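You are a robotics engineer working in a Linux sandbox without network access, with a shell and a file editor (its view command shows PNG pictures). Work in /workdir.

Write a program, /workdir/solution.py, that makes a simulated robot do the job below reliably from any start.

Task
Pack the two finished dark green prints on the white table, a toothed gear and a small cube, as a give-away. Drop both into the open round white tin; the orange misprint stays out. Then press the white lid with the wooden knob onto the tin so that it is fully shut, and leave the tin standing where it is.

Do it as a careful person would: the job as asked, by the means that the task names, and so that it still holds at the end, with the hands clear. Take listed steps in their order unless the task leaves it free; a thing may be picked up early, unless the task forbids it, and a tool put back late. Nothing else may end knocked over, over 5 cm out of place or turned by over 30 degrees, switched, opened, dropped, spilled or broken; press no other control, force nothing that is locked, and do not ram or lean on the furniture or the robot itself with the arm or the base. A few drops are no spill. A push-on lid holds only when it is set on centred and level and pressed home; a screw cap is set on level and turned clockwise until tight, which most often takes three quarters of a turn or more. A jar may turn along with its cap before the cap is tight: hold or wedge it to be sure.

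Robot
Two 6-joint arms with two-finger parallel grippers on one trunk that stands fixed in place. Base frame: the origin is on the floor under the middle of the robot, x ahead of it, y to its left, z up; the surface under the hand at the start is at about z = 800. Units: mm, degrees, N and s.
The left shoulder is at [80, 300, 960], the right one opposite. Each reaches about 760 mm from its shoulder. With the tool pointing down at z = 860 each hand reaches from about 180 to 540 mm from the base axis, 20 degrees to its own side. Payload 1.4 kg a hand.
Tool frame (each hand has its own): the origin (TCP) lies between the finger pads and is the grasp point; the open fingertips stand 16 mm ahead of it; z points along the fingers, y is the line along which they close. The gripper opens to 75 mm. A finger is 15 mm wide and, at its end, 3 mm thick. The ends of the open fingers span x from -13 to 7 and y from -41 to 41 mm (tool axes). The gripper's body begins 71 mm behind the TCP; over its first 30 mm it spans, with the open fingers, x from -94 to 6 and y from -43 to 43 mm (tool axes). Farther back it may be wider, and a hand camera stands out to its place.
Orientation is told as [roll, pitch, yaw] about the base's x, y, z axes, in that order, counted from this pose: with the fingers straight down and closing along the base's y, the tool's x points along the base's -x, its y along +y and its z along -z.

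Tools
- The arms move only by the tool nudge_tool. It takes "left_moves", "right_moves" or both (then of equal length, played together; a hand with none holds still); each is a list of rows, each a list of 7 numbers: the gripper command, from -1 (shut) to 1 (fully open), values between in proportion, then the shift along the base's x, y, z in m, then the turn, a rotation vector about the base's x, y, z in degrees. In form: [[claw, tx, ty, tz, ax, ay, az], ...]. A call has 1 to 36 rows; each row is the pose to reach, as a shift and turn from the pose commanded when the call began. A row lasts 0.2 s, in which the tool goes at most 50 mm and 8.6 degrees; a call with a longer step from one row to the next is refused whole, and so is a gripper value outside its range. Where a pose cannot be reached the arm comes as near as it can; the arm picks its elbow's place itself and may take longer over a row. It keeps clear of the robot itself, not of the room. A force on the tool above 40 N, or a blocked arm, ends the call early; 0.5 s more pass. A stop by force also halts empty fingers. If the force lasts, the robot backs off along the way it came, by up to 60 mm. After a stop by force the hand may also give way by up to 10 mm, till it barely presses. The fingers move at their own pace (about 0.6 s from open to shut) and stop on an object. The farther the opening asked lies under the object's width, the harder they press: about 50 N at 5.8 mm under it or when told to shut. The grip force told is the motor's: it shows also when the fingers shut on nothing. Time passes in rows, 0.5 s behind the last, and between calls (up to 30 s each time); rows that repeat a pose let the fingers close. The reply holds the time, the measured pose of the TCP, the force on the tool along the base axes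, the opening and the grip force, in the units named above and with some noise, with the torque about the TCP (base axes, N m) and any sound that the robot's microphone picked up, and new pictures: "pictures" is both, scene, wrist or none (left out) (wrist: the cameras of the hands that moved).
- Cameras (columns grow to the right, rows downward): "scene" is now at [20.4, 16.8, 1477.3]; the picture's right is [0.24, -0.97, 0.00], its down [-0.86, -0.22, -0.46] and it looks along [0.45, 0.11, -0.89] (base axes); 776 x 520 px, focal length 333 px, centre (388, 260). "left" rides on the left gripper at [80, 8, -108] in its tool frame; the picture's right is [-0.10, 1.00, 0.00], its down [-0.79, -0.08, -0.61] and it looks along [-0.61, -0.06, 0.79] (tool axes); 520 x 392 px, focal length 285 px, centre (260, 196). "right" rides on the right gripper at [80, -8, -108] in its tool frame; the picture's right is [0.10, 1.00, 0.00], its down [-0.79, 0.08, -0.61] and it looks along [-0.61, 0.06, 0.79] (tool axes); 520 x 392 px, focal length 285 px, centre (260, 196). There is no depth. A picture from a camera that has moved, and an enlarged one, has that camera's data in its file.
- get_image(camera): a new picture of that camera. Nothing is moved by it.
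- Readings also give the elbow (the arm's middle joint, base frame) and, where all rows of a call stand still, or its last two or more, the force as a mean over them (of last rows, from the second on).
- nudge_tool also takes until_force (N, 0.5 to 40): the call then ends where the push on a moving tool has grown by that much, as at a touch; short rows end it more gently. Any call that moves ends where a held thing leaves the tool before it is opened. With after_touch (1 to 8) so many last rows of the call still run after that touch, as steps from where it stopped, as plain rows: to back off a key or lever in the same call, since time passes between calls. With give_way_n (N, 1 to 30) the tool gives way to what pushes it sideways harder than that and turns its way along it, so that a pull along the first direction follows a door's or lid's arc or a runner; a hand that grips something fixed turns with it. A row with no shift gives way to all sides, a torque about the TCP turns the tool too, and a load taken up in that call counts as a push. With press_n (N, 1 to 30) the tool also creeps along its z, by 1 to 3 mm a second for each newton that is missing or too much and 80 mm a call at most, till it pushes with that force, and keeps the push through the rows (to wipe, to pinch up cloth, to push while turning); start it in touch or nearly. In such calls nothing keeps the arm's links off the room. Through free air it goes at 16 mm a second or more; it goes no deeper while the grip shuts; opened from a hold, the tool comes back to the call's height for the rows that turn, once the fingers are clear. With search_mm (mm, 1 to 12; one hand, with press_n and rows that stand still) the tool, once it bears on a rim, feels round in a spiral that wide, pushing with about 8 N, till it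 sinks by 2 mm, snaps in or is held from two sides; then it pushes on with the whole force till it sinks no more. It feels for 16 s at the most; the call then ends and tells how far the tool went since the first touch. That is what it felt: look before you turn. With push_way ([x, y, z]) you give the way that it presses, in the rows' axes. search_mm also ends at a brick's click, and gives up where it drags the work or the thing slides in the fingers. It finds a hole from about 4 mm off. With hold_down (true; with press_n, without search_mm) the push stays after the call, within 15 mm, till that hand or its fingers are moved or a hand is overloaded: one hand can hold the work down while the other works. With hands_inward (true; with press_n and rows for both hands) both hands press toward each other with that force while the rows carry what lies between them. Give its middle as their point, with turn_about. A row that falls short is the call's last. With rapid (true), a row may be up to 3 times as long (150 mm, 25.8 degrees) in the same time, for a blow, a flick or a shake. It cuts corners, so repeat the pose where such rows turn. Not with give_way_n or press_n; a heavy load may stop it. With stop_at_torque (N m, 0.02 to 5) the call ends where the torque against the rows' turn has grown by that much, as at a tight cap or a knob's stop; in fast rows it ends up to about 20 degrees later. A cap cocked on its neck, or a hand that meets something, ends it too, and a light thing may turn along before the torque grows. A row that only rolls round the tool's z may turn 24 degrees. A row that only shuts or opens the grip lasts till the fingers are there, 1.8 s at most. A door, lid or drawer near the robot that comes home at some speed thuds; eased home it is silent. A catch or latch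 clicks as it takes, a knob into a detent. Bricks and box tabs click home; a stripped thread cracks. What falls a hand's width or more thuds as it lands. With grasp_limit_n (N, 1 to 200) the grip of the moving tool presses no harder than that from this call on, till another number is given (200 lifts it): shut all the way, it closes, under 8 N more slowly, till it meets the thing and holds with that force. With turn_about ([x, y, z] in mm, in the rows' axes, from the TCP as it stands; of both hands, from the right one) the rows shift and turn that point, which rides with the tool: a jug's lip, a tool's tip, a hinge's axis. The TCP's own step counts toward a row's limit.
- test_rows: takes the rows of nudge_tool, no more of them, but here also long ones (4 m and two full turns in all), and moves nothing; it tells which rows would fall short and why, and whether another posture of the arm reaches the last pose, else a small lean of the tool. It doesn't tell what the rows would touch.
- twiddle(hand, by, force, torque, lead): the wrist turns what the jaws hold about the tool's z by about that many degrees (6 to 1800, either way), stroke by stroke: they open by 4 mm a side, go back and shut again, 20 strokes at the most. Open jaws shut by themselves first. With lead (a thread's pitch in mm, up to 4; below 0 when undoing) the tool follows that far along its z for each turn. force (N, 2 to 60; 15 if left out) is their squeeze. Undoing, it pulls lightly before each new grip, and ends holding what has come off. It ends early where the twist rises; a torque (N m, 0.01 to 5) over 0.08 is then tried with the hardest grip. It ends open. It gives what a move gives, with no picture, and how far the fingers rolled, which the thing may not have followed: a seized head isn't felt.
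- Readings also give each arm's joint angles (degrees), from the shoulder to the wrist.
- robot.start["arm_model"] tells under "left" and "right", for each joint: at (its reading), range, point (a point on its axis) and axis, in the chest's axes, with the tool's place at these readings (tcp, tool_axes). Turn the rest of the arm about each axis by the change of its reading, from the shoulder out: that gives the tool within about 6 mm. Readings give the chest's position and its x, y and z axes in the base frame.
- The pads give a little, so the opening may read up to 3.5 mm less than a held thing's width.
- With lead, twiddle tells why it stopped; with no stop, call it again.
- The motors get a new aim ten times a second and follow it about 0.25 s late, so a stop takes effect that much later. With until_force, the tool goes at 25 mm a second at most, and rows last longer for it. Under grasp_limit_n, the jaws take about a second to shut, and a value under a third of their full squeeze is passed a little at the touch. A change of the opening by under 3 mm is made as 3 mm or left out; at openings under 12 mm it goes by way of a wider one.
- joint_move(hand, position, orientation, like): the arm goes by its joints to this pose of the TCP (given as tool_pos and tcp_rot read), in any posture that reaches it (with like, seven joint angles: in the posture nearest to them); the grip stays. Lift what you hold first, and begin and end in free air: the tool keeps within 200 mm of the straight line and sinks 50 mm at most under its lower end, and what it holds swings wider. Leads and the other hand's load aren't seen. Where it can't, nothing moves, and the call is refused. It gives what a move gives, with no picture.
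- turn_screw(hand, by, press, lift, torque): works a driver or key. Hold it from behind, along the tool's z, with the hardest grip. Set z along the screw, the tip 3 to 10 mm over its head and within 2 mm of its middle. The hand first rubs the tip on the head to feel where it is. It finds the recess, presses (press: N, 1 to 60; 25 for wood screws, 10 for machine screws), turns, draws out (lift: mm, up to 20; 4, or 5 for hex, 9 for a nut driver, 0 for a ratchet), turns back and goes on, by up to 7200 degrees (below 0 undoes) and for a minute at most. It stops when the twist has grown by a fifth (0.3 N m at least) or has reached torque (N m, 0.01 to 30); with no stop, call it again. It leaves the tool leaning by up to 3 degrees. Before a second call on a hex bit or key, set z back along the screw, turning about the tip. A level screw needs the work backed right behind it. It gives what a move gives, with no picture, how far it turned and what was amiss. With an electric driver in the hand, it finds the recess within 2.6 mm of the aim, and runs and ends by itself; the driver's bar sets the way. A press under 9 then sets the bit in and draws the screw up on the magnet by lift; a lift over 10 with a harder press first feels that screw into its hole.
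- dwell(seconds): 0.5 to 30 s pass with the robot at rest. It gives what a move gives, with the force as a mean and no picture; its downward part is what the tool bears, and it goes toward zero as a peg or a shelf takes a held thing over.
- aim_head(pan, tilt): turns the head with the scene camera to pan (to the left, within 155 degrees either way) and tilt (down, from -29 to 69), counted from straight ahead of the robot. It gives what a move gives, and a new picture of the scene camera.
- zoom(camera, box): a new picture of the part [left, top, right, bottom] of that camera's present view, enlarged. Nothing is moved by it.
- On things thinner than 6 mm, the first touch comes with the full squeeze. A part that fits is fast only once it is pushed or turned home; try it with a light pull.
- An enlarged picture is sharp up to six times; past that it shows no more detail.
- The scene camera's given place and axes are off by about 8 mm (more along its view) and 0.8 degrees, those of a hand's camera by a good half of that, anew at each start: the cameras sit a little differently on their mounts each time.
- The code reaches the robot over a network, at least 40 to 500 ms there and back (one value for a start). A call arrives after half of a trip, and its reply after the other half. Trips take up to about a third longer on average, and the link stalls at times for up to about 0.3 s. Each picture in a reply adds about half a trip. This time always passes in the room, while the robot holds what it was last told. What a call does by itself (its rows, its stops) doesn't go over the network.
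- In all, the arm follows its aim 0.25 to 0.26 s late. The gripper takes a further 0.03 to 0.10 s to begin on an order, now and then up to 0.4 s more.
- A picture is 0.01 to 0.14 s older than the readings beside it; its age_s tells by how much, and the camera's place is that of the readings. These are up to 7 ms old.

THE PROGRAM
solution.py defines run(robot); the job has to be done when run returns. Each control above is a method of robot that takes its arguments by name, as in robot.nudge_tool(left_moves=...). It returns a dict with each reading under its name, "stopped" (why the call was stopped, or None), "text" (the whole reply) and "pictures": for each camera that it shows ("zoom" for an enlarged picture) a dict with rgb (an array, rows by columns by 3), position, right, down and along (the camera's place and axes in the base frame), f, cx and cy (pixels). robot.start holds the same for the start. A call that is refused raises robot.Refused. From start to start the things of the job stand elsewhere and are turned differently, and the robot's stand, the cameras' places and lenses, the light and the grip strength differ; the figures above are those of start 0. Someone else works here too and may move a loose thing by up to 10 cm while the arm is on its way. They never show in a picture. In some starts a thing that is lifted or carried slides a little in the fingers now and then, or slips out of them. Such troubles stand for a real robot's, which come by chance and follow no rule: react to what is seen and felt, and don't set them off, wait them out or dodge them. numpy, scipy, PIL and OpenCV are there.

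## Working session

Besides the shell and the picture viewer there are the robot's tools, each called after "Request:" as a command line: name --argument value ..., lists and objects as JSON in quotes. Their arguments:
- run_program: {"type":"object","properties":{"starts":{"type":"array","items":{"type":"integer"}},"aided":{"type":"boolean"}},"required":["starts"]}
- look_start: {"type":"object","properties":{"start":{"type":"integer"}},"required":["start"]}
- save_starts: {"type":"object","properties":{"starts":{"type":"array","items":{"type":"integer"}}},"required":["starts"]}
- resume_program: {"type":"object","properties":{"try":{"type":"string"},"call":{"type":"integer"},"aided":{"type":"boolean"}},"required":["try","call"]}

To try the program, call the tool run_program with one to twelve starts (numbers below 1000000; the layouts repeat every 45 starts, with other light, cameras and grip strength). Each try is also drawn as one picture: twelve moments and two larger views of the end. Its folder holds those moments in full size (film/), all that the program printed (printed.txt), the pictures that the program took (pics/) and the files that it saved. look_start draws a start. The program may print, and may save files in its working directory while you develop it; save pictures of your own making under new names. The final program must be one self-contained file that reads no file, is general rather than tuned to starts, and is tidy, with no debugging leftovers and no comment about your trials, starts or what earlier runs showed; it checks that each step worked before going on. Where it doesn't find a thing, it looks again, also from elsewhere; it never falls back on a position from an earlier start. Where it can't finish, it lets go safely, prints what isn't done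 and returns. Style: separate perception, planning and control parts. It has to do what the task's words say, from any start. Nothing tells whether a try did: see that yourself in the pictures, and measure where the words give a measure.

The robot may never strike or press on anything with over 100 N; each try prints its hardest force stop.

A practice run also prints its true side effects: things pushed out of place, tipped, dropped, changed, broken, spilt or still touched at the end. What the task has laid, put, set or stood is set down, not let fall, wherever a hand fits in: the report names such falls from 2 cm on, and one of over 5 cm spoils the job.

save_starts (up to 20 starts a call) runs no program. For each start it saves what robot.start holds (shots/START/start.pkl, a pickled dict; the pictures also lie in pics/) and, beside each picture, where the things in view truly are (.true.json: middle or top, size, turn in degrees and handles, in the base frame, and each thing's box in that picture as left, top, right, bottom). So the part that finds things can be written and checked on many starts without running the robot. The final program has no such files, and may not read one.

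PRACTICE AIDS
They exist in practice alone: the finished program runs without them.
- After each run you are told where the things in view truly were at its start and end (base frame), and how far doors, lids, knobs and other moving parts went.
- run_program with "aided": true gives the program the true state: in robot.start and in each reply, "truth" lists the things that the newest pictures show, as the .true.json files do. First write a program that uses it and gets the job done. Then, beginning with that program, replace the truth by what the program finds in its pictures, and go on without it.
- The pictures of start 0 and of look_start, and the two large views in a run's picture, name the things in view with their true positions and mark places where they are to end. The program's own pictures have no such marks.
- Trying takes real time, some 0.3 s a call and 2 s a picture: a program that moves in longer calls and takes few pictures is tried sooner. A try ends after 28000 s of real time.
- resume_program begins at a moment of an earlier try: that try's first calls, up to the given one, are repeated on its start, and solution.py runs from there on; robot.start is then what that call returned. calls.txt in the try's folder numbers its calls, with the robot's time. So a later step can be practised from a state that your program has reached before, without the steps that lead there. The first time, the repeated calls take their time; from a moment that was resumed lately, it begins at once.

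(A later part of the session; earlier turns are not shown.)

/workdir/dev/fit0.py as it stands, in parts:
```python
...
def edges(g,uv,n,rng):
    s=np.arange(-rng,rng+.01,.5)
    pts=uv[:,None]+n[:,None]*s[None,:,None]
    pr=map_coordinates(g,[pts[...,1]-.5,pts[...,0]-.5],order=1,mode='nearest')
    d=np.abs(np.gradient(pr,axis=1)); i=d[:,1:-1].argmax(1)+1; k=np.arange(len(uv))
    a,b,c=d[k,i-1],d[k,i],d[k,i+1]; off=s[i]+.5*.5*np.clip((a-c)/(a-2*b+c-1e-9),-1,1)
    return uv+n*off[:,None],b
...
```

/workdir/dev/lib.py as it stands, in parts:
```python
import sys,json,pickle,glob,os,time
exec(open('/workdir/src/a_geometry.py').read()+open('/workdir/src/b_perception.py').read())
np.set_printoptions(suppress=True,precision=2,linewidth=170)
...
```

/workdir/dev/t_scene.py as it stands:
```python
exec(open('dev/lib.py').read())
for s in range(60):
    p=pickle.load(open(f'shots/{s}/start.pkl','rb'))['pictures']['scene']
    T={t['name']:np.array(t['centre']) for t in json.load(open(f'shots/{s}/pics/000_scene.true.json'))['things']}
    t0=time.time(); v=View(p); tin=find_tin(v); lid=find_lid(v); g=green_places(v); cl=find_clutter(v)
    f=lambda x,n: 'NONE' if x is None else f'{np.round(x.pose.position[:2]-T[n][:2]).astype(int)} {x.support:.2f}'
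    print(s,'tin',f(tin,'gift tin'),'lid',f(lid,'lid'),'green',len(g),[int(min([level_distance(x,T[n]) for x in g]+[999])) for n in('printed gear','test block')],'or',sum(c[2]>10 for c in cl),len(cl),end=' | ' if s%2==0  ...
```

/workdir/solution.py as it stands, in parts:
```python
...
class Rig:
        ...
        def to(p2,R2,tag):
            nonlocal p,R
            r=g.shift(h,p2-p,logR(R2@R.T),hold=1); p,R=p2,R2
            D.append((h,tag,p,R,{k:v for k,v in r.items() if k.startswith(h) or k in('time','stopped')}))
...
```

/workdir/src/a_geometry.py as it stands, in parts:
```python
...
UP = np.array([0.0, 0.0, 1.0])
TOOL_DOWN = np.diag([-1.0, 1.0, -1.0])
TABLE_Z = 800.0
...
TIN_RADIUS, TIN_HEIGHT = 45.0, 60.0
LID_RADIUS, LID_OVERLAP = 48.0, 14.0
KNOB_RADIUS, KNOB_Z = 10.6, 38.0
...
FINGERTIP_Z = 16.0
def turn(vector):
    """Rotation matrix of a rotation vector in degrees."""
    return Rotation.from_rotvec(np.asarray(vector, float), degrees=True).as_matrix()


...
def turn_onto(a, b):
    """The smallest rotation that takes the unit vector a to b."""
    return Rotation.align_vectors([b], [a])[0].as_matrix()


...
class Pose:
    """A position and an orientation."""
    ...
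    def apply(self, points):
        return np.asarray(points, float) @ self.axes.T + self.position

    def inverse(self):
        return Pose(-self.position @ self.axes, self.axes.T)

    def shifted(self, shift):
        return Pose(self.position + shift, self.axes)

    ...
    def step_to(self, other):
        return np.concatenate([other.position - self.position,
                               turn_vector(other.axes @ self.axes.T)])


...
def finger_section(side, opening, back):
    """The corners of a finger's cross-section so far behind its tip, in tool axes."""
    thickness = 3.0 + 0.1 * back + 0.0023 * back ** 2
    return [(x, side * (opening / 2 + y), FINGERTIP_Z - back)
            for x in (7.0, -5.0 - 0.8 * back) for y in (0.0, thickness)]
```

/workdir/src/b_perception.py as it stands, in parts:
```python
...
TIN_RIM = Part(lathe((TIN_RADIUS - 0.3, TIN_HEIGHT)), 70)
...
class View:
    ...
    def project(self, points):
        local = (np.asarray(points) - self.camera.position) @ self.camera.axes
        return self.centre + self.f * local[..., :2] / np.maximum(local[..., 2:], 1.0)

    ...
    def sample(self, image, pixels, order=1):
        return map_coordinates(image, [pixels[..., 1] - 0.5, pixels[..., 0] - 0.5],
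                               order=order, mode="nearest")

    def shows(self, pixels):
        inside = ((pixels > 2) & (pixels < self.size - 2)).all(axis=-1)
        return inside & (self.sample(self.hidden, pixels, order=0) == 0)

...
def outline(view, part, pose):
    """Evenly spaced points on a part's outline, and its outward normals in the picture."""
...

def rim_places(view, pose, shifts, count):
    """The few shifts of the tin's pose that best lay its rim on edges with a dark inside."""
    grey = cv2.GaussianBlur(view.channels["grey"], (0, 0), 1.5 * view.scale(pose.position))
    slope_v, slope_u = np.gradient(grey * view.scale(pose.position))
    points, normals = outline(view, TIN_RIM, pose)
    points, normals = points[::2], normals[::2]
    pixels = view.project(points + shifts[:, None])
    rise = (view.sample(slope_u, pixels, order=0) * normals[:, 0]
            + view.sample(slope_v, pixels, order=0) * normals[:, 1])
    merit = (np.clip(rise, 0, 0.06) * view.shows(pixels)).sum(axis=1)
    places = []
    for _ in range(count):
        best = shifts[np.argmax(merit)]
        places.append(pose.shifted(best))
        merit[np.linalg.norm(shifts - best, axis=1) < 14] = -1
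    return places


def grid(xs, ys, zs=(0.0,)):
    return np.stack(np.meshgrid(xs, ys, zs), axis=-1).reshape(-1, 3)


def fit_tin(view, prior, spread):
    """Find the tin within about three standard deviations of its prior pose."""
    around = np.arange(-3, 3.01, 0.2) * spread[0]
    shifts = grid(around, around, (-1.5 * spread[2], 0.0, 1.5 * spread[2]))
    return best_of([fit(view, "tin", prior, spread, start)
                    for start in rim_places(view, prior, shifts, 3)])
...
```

```bash
cd /workdir; python3 - <<'E'
s=open('src/b_perception.py').read()
a=s.index("def rim_places"); b=s.index("def grid(")
s=s[:a]+'''def rim_places(view, pose, shifts, count):
    """The few shifts of the tin's pose that best lay its rim on edges.

    The far half of the rim is dark on its inner side; below the near half is the white wall.
    """
    scale = view.scale(pose.position)
    grey = cv2.GaussianBlur(view.channels["grey"], (0, 0), 1.5 * scale)
    slope_v, slope_u = np.gradient(grey * scale)
    points, normals = (values[::2] for values in outline(view, TIN_RIM, pose))
    toward = view.camera.position - pose.position
    near = (points - pose.position)[:, :2] @ toward[:2] > 0
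    pixels = view.project(points + shifts[:, None])
    rise = (view.sample(slope_u, pixels, order=0) * normals[:, 0]
            + view.sample(slope_v, pixels, order=0) * normals[:, 1])
    merit = (np.clip(np.where(near, np.abs(rise), rise), 0, 0.04) * view.shows(pixels)).sum(axis=1)
    wall = view.project(points[near] - UP * TIN_HEIGHT / 3 + shifts[:, None])
    whiteness = view.sample(view.colour.min(axis=2), wall, order=0)
    merit *= 1 - ((whiteness < 0.25) & view.shows(wall)).mean(axis=1)
    places = []
    for _ in range(count):
        best = shifts[np.argmax(merit)]
        places.append(pose.shifted(best))
        merit[np.linalg.norm(shifts - best, axis=1) < 18] = -1
    return places


'''+s[b:]
open('src/b_perception.py','w').write(s)
E
python3 dev/t_scene.py | tr '|' '\n' | awk '{print $1,$3,$4,$5,$6}' | tr -d '[]' | awk '{printf "%s:%s,%s,%s ", $1,$2,$3,$4}'
cat > src/c_planning.py <<'E'
# =============================================================================
# Planning
# =============================================================================

SHOULDERS = {"left": np.array([60.0, 300.0, 960.0]), "right": np.array([60.0, -300.0, 960.0])}
SHOULDER_OFFSET, UPPER_ARM, FOREARM, WRIST_LINK = 20.0, 264.0, 252.2, 74.0
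WRIST_IN_TOOL = np.array([-44.0, 0.0, -166.3])
# Joints: swing, shoulder, elbow, wrist pitch, wrist yaw, roll.
JOINT_LOW = np.array([-120.0, -80.0, 0.0, -164.0, -88.0, -118.0])
JOINT_HIGH = np.array([120.0, 117.0, 161.0, 11.7, 88.0, 118.0])

TRAVEL_Z = TABLE_Z + TIN_HEIGHT + 22          # hands and what they carry travel above this
PAD_POINT = np.array([0.0, 0.0, 10.0])        # the spot between the pads that takes a thing
LOW_CORNER = np.array([7.0, 0.0, FINGERTIP_Z])
LEANS = (10, 15, 20, 25, 30, 35, 40, 44, 48, 52, 55)


@dataclass
class Kind:
    """How a thing is gripped, and the room that it takes."""
    radius: float
    height: float
    tip_height: float = 0.0     # of the fingertips over its foot, when gripped
    opening: float = 0.0        # of the fingers, as they come down round it
    widths: tuple = ()          # the openings at which they can be holding it


KINDS = {
    "gear": Kind(16.5, 11.0, 2.5, 52.0, (24.0, 35.0)),
    "cube": Kind(15.0, 20.0, 4.0, 46.0, (16.0, 31.0)),
    "lid": Kind(LID_RADIUS, 44.0, 29.5, 46.0, (15.0, 23.0)),
    "tin": Kind(TIN_RADIUS + 0.5, TIN_HEIGHT),
}


def attitude(heading, lean):
    """Tool axes with the fingers closing level, leaning out by `lean` toward `heading`."""
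    return turn(UP * heading) @ turn([0, -lean, 0]) @ TOOL_DOWN


def bearing(side, place):
    return np.degrees(np.arctan2(*(place - SHOULDERS[side])[1::-1]))


def inverse_kinematics(side, pose):
    """The joint angles for a tool pose, and the reach (mm) that is left to spare."""
    wrist = pose.apply(WRIST_IN_TOOL) - SHOULDERS[side]
    swing = np.arctan2(wrist[1], wrist[0])
    pitch, yaw, roll = Rotation.from_matrix(
        turn(-UP * np.degrees(swing)) @ pose.axes @ TOOL_DOWN).as_euler("YXZ")
    out = np.hypot(*wrist[:2]) - SHOULDER_OFFSET + WRIST_LINK * np.sin(pitch)
    up = wrist[2] + WRIST_LINK * np.cos(pitch)
    span = np.hypot(out, up)
    elbow = np.arccos(np.clip((span ** 2 - UPPER_ARM ** 2 - FOREARM ** 2)
                              / (2 * UPPER_ARM * FOREARM), -1, 1))
    rise = np.arctan2(up, out) + np.arctan2(FOREARM * np.sin(elbow),
                                            UPPER_ARM + FOREARM * np.cos(elbow))
    joints = np.degrees([swing, np.pi / 2 - rise, elbow, rise - elbow + pitch, yaw, roll])
    return joints, UPPER_ARM + FOREARM - span


def forward_kinematics(side, joints):
    swing, shoulder, elbow, wrist_pitch, yaw, roll = np.radians(joints)
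    rise = np.pi / 2 - shoulder
    pitch = wrist_pitch - rise + elbow
    out = (SHOULDER_OFFSET + UPPER_ARM * np.cos(rise) + FOREARM * np.cos(rise - elbow)
           - WRIST_LINK * np.sin(pitch))
    up = UPPER_ARM * np.sin(rise) + FOREARM * np.sin(rise - elbow) - WRIST_LINK * np.cos(pitch)
    plane = turn(UP * joints[0])
    axes = plane @ Rotation.from_euler("YXZ", [pitch, yaw, roll]).as_matrix() @ TOOL_DOWN
    return Pose(SHOULDERS[side] + plane @ [out, 0, up] - axes @ WRIST_IN_TOOL, axes)


def reach_margin(side, pose):
    """Roughly how far (mm) the tool could move before the arm meets a limit."""
    joints, spare = inverse_kinematics(side, pose)
    return min(spare, 2.0 * np.minimum(joints - JOINT_LOW, JOINT_HIGH - joints).min())


def finger_points(opening):
    """Points all over the two fingers, in tool axes."""
    sections = np.array([finger_section(side, opening, back)
                         for side in (-1, 1) for back in range(0, 77, 4)])
    return np.vstack([sections[:, :2] * (1 - share) + sections[:, 2:] * share
                      for share in (0.0, 0.25, 0.5, 0.75, 1.0)]).reshape(-1, 3)


BODY_POINTS = np.vstack([grid((6, -19, -44, -69, -94), (-62, -31, 0, 31, 62), (-65,)),
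                         grid((68, 97), (-22, 0, 22), (-98, -128))])     # gripper and camera


def hand_points(opening):
    return np.vstack([finger_points(opening), BODY_POINTS])


def cylinders(things, clutter=(), but=None):
    """The things in the way as rows of x, y, radius, top."""
    rows = list(clutter)
    for kind, pose in things.items():
        if kind != but:
            x, y, z = pose.position
            if kind == "lid":
                rows += [(x, y, LID_RADIUS, z + 24), (x, y, KNOB_RADIUS, z + KINDS[kind].height)]
            else:
                rows.append((x, y, KINDS[kind].radius, z + KINDS[kind].height))
    return np.array(rows).reshape(-1, 4)


def clearance(points, obstacles):
    """The least distance from the points to the cylinders; below zero where they cut in."""
    points = points.reshape(-1, 3)
    points = points[points[:, 2] < obstacles[:, 3].max(initial=0) + 30]
    beside = np.linalg.norm(points[:, None, :2] - obstacles[:, :2], axis=2) - obstacles[:, 2]
    above = points[:, 2:] - obstacles[:, 3]
    outside = np.hypot(np.maximum(beside, 0), np.maximum(above, 0))
    return (outside + np.minimum(np.maximum(beside, above), 0)).min(initial=30.0)


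def shortfall(value, wanted):
    return max(0.0, wanted - value)


def cheapest(options, judge):
    """The best of (cost, option) pairs, where `judge` adds a cost or rules an option out."""
    best, least = None, np.inf
    for cost, option in sorted(options, key=lambda pair: pair[0]):
        if cost >= least:
            break
        verdict = judge(option)
        if verdict is not None and cost + verdict[0] < least:
            least, best = cost + verdict[0], verdict[1]
    return best, least


def lean_cost(lean):
    return 0.25 * abs(lean - 20) + 0.5 * shortfall(40, lean)


@dataclass
class Reach:
    """A tool pose to work at, and the pose at travelling height from which to come down."""
    side: str
    heading: float
    lean: float
    pose: Pose
    hover: Pose


def hover_over(pose, lean, below=0.0):
    """The pose above a working pose, drawn back a little where the tool leans far out."""
    lowest = min(pose.apply(hand_points(0))[:, 2].min(), pose.apply(LOW_CORNER)[2] - below)
    rise = max(TRAVEL_Z - lowest, 35.0)
    forward = -pose.axes[:, 0] * [1, 1, 0]
    return pose.shifted(rise * (UP - forward / np.linalg.norm(forward) * 0.012 * max(lean - 20, 0)))


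def grip_pose(kind, thing, heading, lean, short=0.0):
    """The tool pose with a thing between the ends of the pads, `short` mm short of its middle."""
    axes = attitude(heading, lean)
    pad = axes @ PAD_POINT + turn(UP * heading) @ [short, 0, 0]
    upright = Pose((-pad[0], -pad[1], KINDS[kind].tip_height - (axes @ LOW_CORNER)[2]), axes)
    return Pose(thing.position, turn_onto(UP, thing.axis)) @ upright


def plan_grip(side, kind, thing, obstacles, leans=LEANS, like=None):
    """The best way for one arm to take a thing, and its cost; `like` is a reach to keep to."""
    straight = bearing(side, thing.position)
    faces = np.degrees(np.arctan2(thing.axes[1, 0], thing.axes[0, 0]))
    headings = [*(straight + np.arange(-100, 101, 10))]
    if kind == "cube":
        headings += [*(straight + (faces - straight) % 90 + np.array([-180, -90, 0, 90]))]
    if like:
        headings.append(like.heading)
    options = []
    for heading, lean, short in product(headings, leans, (0.0,) if kind == "lid" else (0.0, 5.0)):
        cost = lean_cost(lean) + 0.06 * abs(heading - straight) + 1.5 * short
        if kind == "cube":
            cost += 0.012 * ((heading - faces + 45) % 90 - 45) ** 2
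        if like and (heading, lean) != (like.heading, like.lean):
            cost += 3 + 0.05 * abs(heading - like.heading)
        options.append((cost, (heading, lean, short)))
    hand = hand_points(KINDS[kind].opening)

    def judge(option):
        pose = grip_pose(kind, thing, *option)
        if reach_margin(side, pose) < 2:
            return None
        hover = hover_over(pose, option[1])
        margin = min(reach_margin(side, pose), reach_margin(side, hover))
        headroom = ((pose.apply(BODY_POINTS) - thing.position) @ thing.axis).min()
        if margin < 2 or headroom < -2:
            return None
        way = np.linspace(0, 1, 6)[:, None, None] * (hover.position - pose.position)
        room = clearance(pose.apply(hand) + way, obstacles)
        if room < -3:
            return None
        return (0.02 * shortfall(margin, 35) ** 2 + 0.15 * shortfall(room, 18) ** 2
                + 0.1 * shortfall(headroom, 14) ** 2, Reach(side, *option[:2], pose, hover))

    return cheapest(options, judge)


def plan_drop(side, tin, opening, obstacles, like=None):
    """How to hold a print as deep in the tin as the fingers fit at the opening that frees it."""
    straight = bearing(side, tin.position)
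    attitudes = ([(like.heading, like.lean)] if like
                 else product(straight + np.array([0, -25, 25, -50, 50]), LEANS))
    options = [(lean_cost(lean) + 0.06 * abs(heading - straight) + 0.6 * (46 - depth),
                (heading, lean, depth))
               for (heading, lean), depth in product(attitudes, range(46, 11, -2))]
    hand = hand_points(opening)

    def judge(option):
        heading, lean, depth = option
        axes = attitude(heading, lean)
        points = hand @ axes.T
        height = TIN_HEIGHT - depth - (axes @ LOW_CORNER)[2]
        sunk = points[(points[:, 2] + height < TIN_HEIGHT + 2)
                      & (np.linalg.norm(hand, axis=1) < 100)]
        middle, radius = cv2.minEnclosingCircle(sunk[:, :2].astype(np.float32))
        if radius > TIN_RADIUS - 6:
            return None
        pose = (Pose(tin.position, turn_onto(UP, tin.axis))
                @ Pose((-middle[0], -middle[1], height), axes))
        hover = hover_over(pose, lean, below=5.0)
        margin = min(reach_margin(side, pose), reach_margin(side, hover))
        room = clearance(pose.apply(BODY_POINTS), obstacles)
        if margin < 2 or room < 4:
            return None
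        return (0.02 * shortfall(margin, 35) ** 2 + 0.1 * shortfall(room, 15) ** 2,
                Reach(side, heading, lean, pose, hover))

    return cheapest(options, judge)


def plan_placing(side, held, goal, obstacles=np.zeros((0, 4))):
    """How to stand a thing that is at `held` in the tool on a goal pose, turned as suits the arm."""
    up = held.axis
    lean = np.degrees(np.arctan2(-up[0], -up[2]))
    straight = bearing(side, goal.position)

    def judge(heading):
        axes = attitude(heading, lean)
        axes = turn_onto(axes @ up, goal.axis) @ axes
        pose = Pose(goal.position - axes @ held.position, axes)
        hover = pose.shifted(UP * max(TRAVEL_Z - goal.position[2], 0))
        margin = min(reach_margin(side, pose), reach_margin(side, hover))
        room = clearance(pose.apply(hand_points(50)), obstacles)
        if margin < 2 or room < 4:
            return None
        return (0.02 * shortfall(margin, 35) ** 2 + 0.1 * shortfall(room, 15) ** 2,
                Reach(side, heading, lean, pose, hover))

    return cheapest([(0.06 * abs(offset), straight + offset) for offset in range(-40, 41, 20)], judge)


def plan_print(kind, things, clutter):
    """The grip on a print with which its arm can best go on to the tin; None if neither can."""
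    plans = []
    for side in SHOULDERS:
        obstacles = cylinders(things, clutter, but=kind)
        grip, cost = plan_grip(side, kind, things[kind], obstacles)
        if grip:
            plans.append((cost + plan_drop(side, things["tin"], 40, obstacles)[1], grip))
    return min(plans, key=lambda plan: plan[0], default=(np.inf, None))


def plan_lid(things, clutter):
    """The grip on the lid with which its arm can best go on to the tin; None if neither can."""
    lid, tin = things["lid"], things["tin"]
    rim = tin.shifted(tin.axis * TIN_HEIGHT)
    plans = []
    for side, lean in product(SHOULDERS, LEANS):
        grip, cost = plan_grip(side, "lid", lid, cylinders(things, clutter, but="lid"), (lean,))
        if grip:
            plans.append((cost + plan_placing(side, grip.pose.inverse() @ lid, rim)[1], grip))
    return min(plans, key=lambda plan: plan[0], default=(np.inf, None))


E
cat > dev/t_plan.py <<'E'
exec(open('dev/lib.py').read()); exec(open('src/c_planning.py').read())
p=Pose((450,-50,850),attitude(20,25)@turn([3,4,5])); q,_=inverse_kinematics('right',p); print(q,p.step_to(forward_kinematics('right',q)))
N={'printed gear':'gear','test block':'cube','gift tin':'tin','lid':'lid'}
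for s in range(45):
    T=json.load(open(f'shots/{s}/pics/000_scene.true.json'))['things']
    th={N[t['name']]:Pose((*t['centre'][:2],800),turn(UP*t['yaw'])) for t in T if t['name'] in N}
    cl=[(*t['centre'][:2],17,816) for t in T if t['name'].startswith('mis')]
    t0=time.time(); o=f'{s:2d}'
    for k in('gear','cube'):
        c,g=plan_print(k,th,cl); 
        if g is None: o+=f' | {k} NONE'; continue
        d,_=plan_drop(g.side,th['tin'],40 if k=='gear' else 30,cylinders(th,cl,k))
        o+=f" | {k} {c:.0f} {g.side[0]} {g.heading-bearing(g.side,th[k].position):.0f} {g.lean} drop {d and d.lean} {d and round(860-d.pose.apply(LOW_CORNER)[2])}"
        del th[k]
    c,g=plan_lid(th,cl); print(o,f"| lid {c:.0f} {g.side[0]} {g.heading-bearing(g.side,th['lid'].position):.0f} {g.lean}  {time.time()-t0:.1f}s")
E
python3 dev/t_plan.py
```

```text
0:-1,-2,0.84 1:-13,12,0.70 2:9,8,0.84 3:14,0,0.66 4:-15,4,0.82 5:4,3,0.75 6:-13,-9,0.80 7:14,20,0.84 8:-20,-6,0.71 9:-4,3,0.79 10:11,-3,0.80 11:8,12,0.86 12:-1,-3,0.86 13:2,5,0.89 14:-15,-2,0.63 15:1,0,0.81 16:7,0,0.69 17:11,11,0.87 18:6,6,0.81 19:9,-11,0.86 20:3,-13,0.90 21:10,1,0.84 22:-11,-17,0.82 23:12,1,0.74 24:8,-2,0.85 25:5,1,0.81 26:4,2,0.87 27:-13,-6,0.89 28:3,6,0.81 29:12,-3,0.88 30:18,-7,0.84 31:-2,-3,0.85 32:6,12,0.75 33:-7,-2,0.83 34:1,16,0.75 35:8,13,0.83 36:-2,-4,0.84 37:15,-4,0.84 38:-4,11,0.76 39:15,-9,0.82 40:-8,-1,0.85 41:-5,-11,0.77 42:-7,12,0.82 43:30,12,0.75 44:-9,-4,0.84 45:12,12,0.80 46:8,4,0.87 47:1,11,0.82 48:32,-5,0.77 49:-14,9,0.82 50:4,4,0.82 51:-11,13,0.77 52:3,1,0.86 53:-2,-9,0.76 54:-1,5,0.85 55:4,12,0.87 56:-7,-17,0.79 57:-8,4,0.84 58:-11,-21,0.91 59:-11,-7,0.60 [ 33.71  37.76  70.27 -37.72  -7.59 -18.01] [0. 0. 0. 0. 0. 0.]
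 0 | gear 1 l 0 20 drop 25 46 | cube 7 l -30 35 drop 25 46 | lid 1 r 0 25  0.3s
 1 | gear 0 l 0 20 drop 20 46 | cube 6 l 10 35 drop 20 46 | lid 2 r 0 30  0.3s
 2 | gear 0 l 0 20 drop 20 46 | cube 17 l 80 10 drop 20 46 | lid 2 r 0 30  0.4s
 3 | gear 19 r -20 44 drop 35 42 | cube 29 r -20 48 drop 35 46 | lid 5 r 0 40  1.2s
 4 | gear 3 l 0 20 drop 30 46 | cube 9 r -19 44 drop 20 46 | lid 1 r 0 25  0.2s
 5 | gear 0 l 0 20 drop 20 46 | cube 18 l 40 25 drop 20 46 | lid 0 r 0 20  0.4s
 6 | gear 1 l 0 20 drop 25 46 | cube 5 l 7 35 drop 25 46 | lid 0 r 0 20  0.2s
 7 | gear 0 l 0 20 drop 20 46 | cube 3 l -20 25 drop 20 46 | lid 2 r 0 25  0.2s
 8 | gear 10 l 0 30 drop 35 42 | cube 13 l 30 35 drop 35 46 | lid 4 r 0 35  0.4s
 9 | gear 1 l -20 20 drop 20 46 | cube 2 l -37 20 drop 20 46 | lid 0 r 0 20  0.2s
10 | gear 0 l 0 20 drop 20 46 | cube 2 l 16 15 drop 20 46 | lid 0 r 0 20  0.3s
11 | gear 0 l 0 20 drop 20 46 | cube 10 l -20 40 drop 20 46 | lid 0 r 0 20  0.2s
12 | gear 0 l 0 20 drop 20 46 | cube 6 l -30 35 drop 20 46 | lid 1 r 0 25  0.2s
13 | gear 5 l 0 35 drop 20 46 | cube 46 l 0 52 drop 20 46 | lid 1 r 0 25  0.4s
14 | gear 17 r 0 35 drop 44 38 | cube 38 l 40 35 drop 55 30 | lid 8 r 0 44  1.6s
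15 | gear 0 l 0 20 drop 20 46 | cube 0 l 0 20 drop 20 46 | lid 4 l 0 35  0.3s
16 | gear 9 l 0 20 drop 40 40 | cube 19 l -20 44 drop 40 46 | lid 3 r 0 30  0.5s
17 | gear 0 l 0 20 drop 20 46 | cube 2 l -28 20 drop 20 46 | lid 1 r 0 25  0.3s
18 | gear 0 l 0 20 drop 20 46 | cube 0 l 0 20 drop 20 46 | lid 0 r 0 20  0.1s
19 | gear 1 l 0 25 drop 20 46 | cube 7 l 20 30 drop 20 46 | lid 0 r 0 20  0.3s
20 | gear 1 l 0 20 drop 25 46 | cube 2 l 10 20 drop 25 46 | lid 0 r 0 20  0.2s
21 | gear 4 l 0 35 drop 20 46 | cube 8 l 30 40 drop 20 46 | lid 0 r 0 20  0.3s
22 | gear 1 l 0 20 drop 25 46 | cube 4 r -30 30 drop 20 46 | lid 0 r 0 20  0.2s
23 | gear 2 l 0 20 drop 30 46 | cube 3 l 0 20 drop 30 46 | lid 4 l 0 35  0.2s
24 | gear 0 l 0 20 drop 20 46 | cube 0 l 0 20 drop 20 46 | lid 3 r 0 30  0.3s
25 | gear 0 l 0 20 drop 20 46 | cube 5 l -17 35 drop 20 46 | lid 1 r 0 25  0.3s
26 | gear 2 l 0 20 drop 30 46 | cube 7 l 0 35 drop 30 46 | lid 1 r 0 25  0.2s
27 | gear 0 l 0 20 drop 20 46 | cube 11 l -30 40 drop 20 46 | lid 3 r 0 30  0.3s
28 | gear 1 l 0 20 drop 25 46 | cube 4 l -9 30 drop 25 46 | lid 4 l 0 35  0.3s
29 | gear 1 r 0 25 drop 20 46 | cube 5 r 20 35 drop 20 46 | lid 1 r 0 25  0.2s
30 | gear 0 l 0 20 drop 20 46 | cube 3 l -40 20 drop 20 46 | lid 4 l 0 35  0.3s
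31 | gear 2 l 0 20 drop 25 46 | cube 5 l -8 30 drop 25 46 | lid 0 r 0 20  0.2s
32 | gear 0 l 0 20 drop 20 46 | cube 1 l 0 25 drop 20 46 | lid 0 r 0 20  0.1s
33 | gear 0 l 0 20 drop 20 46 | cube 2 l 10 20 drop 20 46 | lid 4 l 0 35  0.3s
34 | gear 3 l 0 20 drop 30 46 | cube 3 l 7 20 drop 30 46 | lid 0 r 0 20  0.1s
35 | gear 0 l 0 20 drop 20 46 | cube 1 l -9 20 drop 20 46 | lid 0 r 0 20  0.1s
36 | gear 0 l 0 20 drop 20 46 | cube 11 l -40 40 drop 20 46 | lid 2 r 0 30  0.2s
37 | gear 0 l 0 20 drop 20 46 | cube 5 l -10 30 drop 20 46 | lid 1 r 0 25  0.2s
38 | gear 1 l 0 20 drop 25 46 | cube 2 l -17 20 drop 25 46 | lid 1 r 0 25  0.2s
39 | gear 0 l 0 20 drop 20 46 | cube 0 l 0 20 drop 20 46 | lid 0 r 0 20  0.1s
40 | gear 0 l 0 20 drop 20 46 | cube 3 l 0 30 drop 20 46 | lid 4 r 0 35  0.2s
41 | gear 4 r 0 25 drop 30 46 | cube 11 l 30 35 drop 35 46 | lid 3 r 0 30  0.3s
42 | gear 0 l 0 20 drop 20 46 | cube 1 l -20 20 drop 20 46 | lid 0 r 0 20  0.1s
43 | gear 6 l 0 20 drop 35 42 | cube 7 l -10 20 drop 35 46 | lid 8 l 0 44  0.7s
44 | gear 0 l 0 20 drop 20 46 | cube 7 l -30 40 drop 20 46 | lid 0 r 0 20  0.2s
```

```bash
cd /workdir; ls; cat src/a_geometry.py
```

```text
dev
pics
runs
shots
solution.py
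src
start0
"""Pack the green gear and cube into the round tin and press its lid on.

Units are mm, degrees and N, in the robot's base frame. The head camera maps
the table. Each reach is then guided by the camera of the hand that makes it,
which places things relative to the fingers and so cancels the arm's errors.
"""
from dataclasses import dataclass
from itertools import product

import cv2
import numpy as np
from scipy.ndimage import gaussian_filter1d, map_coordinates
from scipy.spatial.transform import Rotation

# =============================================================================
# Geometry
# =============================================================================

UP = np.array([0.0, 0.0, 1.0])
TOOL_DOWN = np.diag([-1.0, 1.0, -1.0])

TABLE_Z = 800.0
WORK_AREA = ((220.0, 800.0), (-430.0, 480.0))

TIN_RADIUS, TIN_HEIGHT = 45.0, 60.0
LID_RADIUS, LID_OVERLAP = 48.0, 14.0
KNOB_RADIUS, KNOB_Z = 10.6, 38.0

MAX_OPENING = 75.0
FINGERTIP_Z = 16.0


def turn(vector):
    """Rotation matrix of a rotation vector in degrees."""
    return Rotation.from_rotvec(np.asarray(vector, float), degrees=True).as_matrix()


def turn_vector(matrix):
    return Rotation.from_matrix(matrix).as_rotvec(degrees=True)


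def turn_onto(a, b):
    """The smallest rotation that takes the unit vector a to b."""
    return Rotation.align_vectors([b], [a])[0].as_matrix()


def angle_between(a, b):
    return np.degrees(np.arccos(np.clip(a @ b, -1.0, 1.0)))


def level_distance(a, b):
    return float(np.hypot(a[0] - b[0], a[1] - b[1]))


class Pose:
    """A position and an orientation."""

    def __init__(self, position=(0.0, 0.0, 0.0), axes=np.eye(3)):
        self.position = np.array(position, float)
        self.axes = np.array(axes, float)

    def __matmul__(self, other):
        return Pose(self.apply(other.position), self.axes @ other.axes)

    @property
    def axis(self):
        return self.axes[:, 2]

    def apply(self, points):
        return np.asarray(points, float) @ self.axes.T + self.position

    def inverse(self):
        return Pose(-self.position @ self.axes, self.axes.T)

    def shifted(self, shift):
        return Pose(self.position + shift, self.axes)

    def stepped(self, step):
        """This pose after a step: three shifts and a turn about its origin."""
        return Pose(self.position + step[:3], turn(step[3:]) @ self.axes)

    def step_to(self, other):
        return np.concatenate([other.position - self.position,
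                               turn_vector(other.axes @ self.axes.T)])


def lathe(*profile, count=72):
    """Points on a round body with the given (radius, height) profile."""
    angles = np.linspace(0, 2 * np.pi, count, endpoint=False)
    return np.array([(r * np.cos(a), r * np.sin(a), z) for r, z in profile for a in angles])


def finger_section(side, opening, back):
    """The corners of a finger's cross-section so far behind its tip, in tool axes."""
    thickness = 3.0 + 0.1 * back + 0.0023 * back ** 2
    return [(x, side * (opening / 2 + y), FINGERTIP_Z - back)
            for x in (7.0, -5.0 - 0.8 * back) for y in (0.0, thickness)]
```

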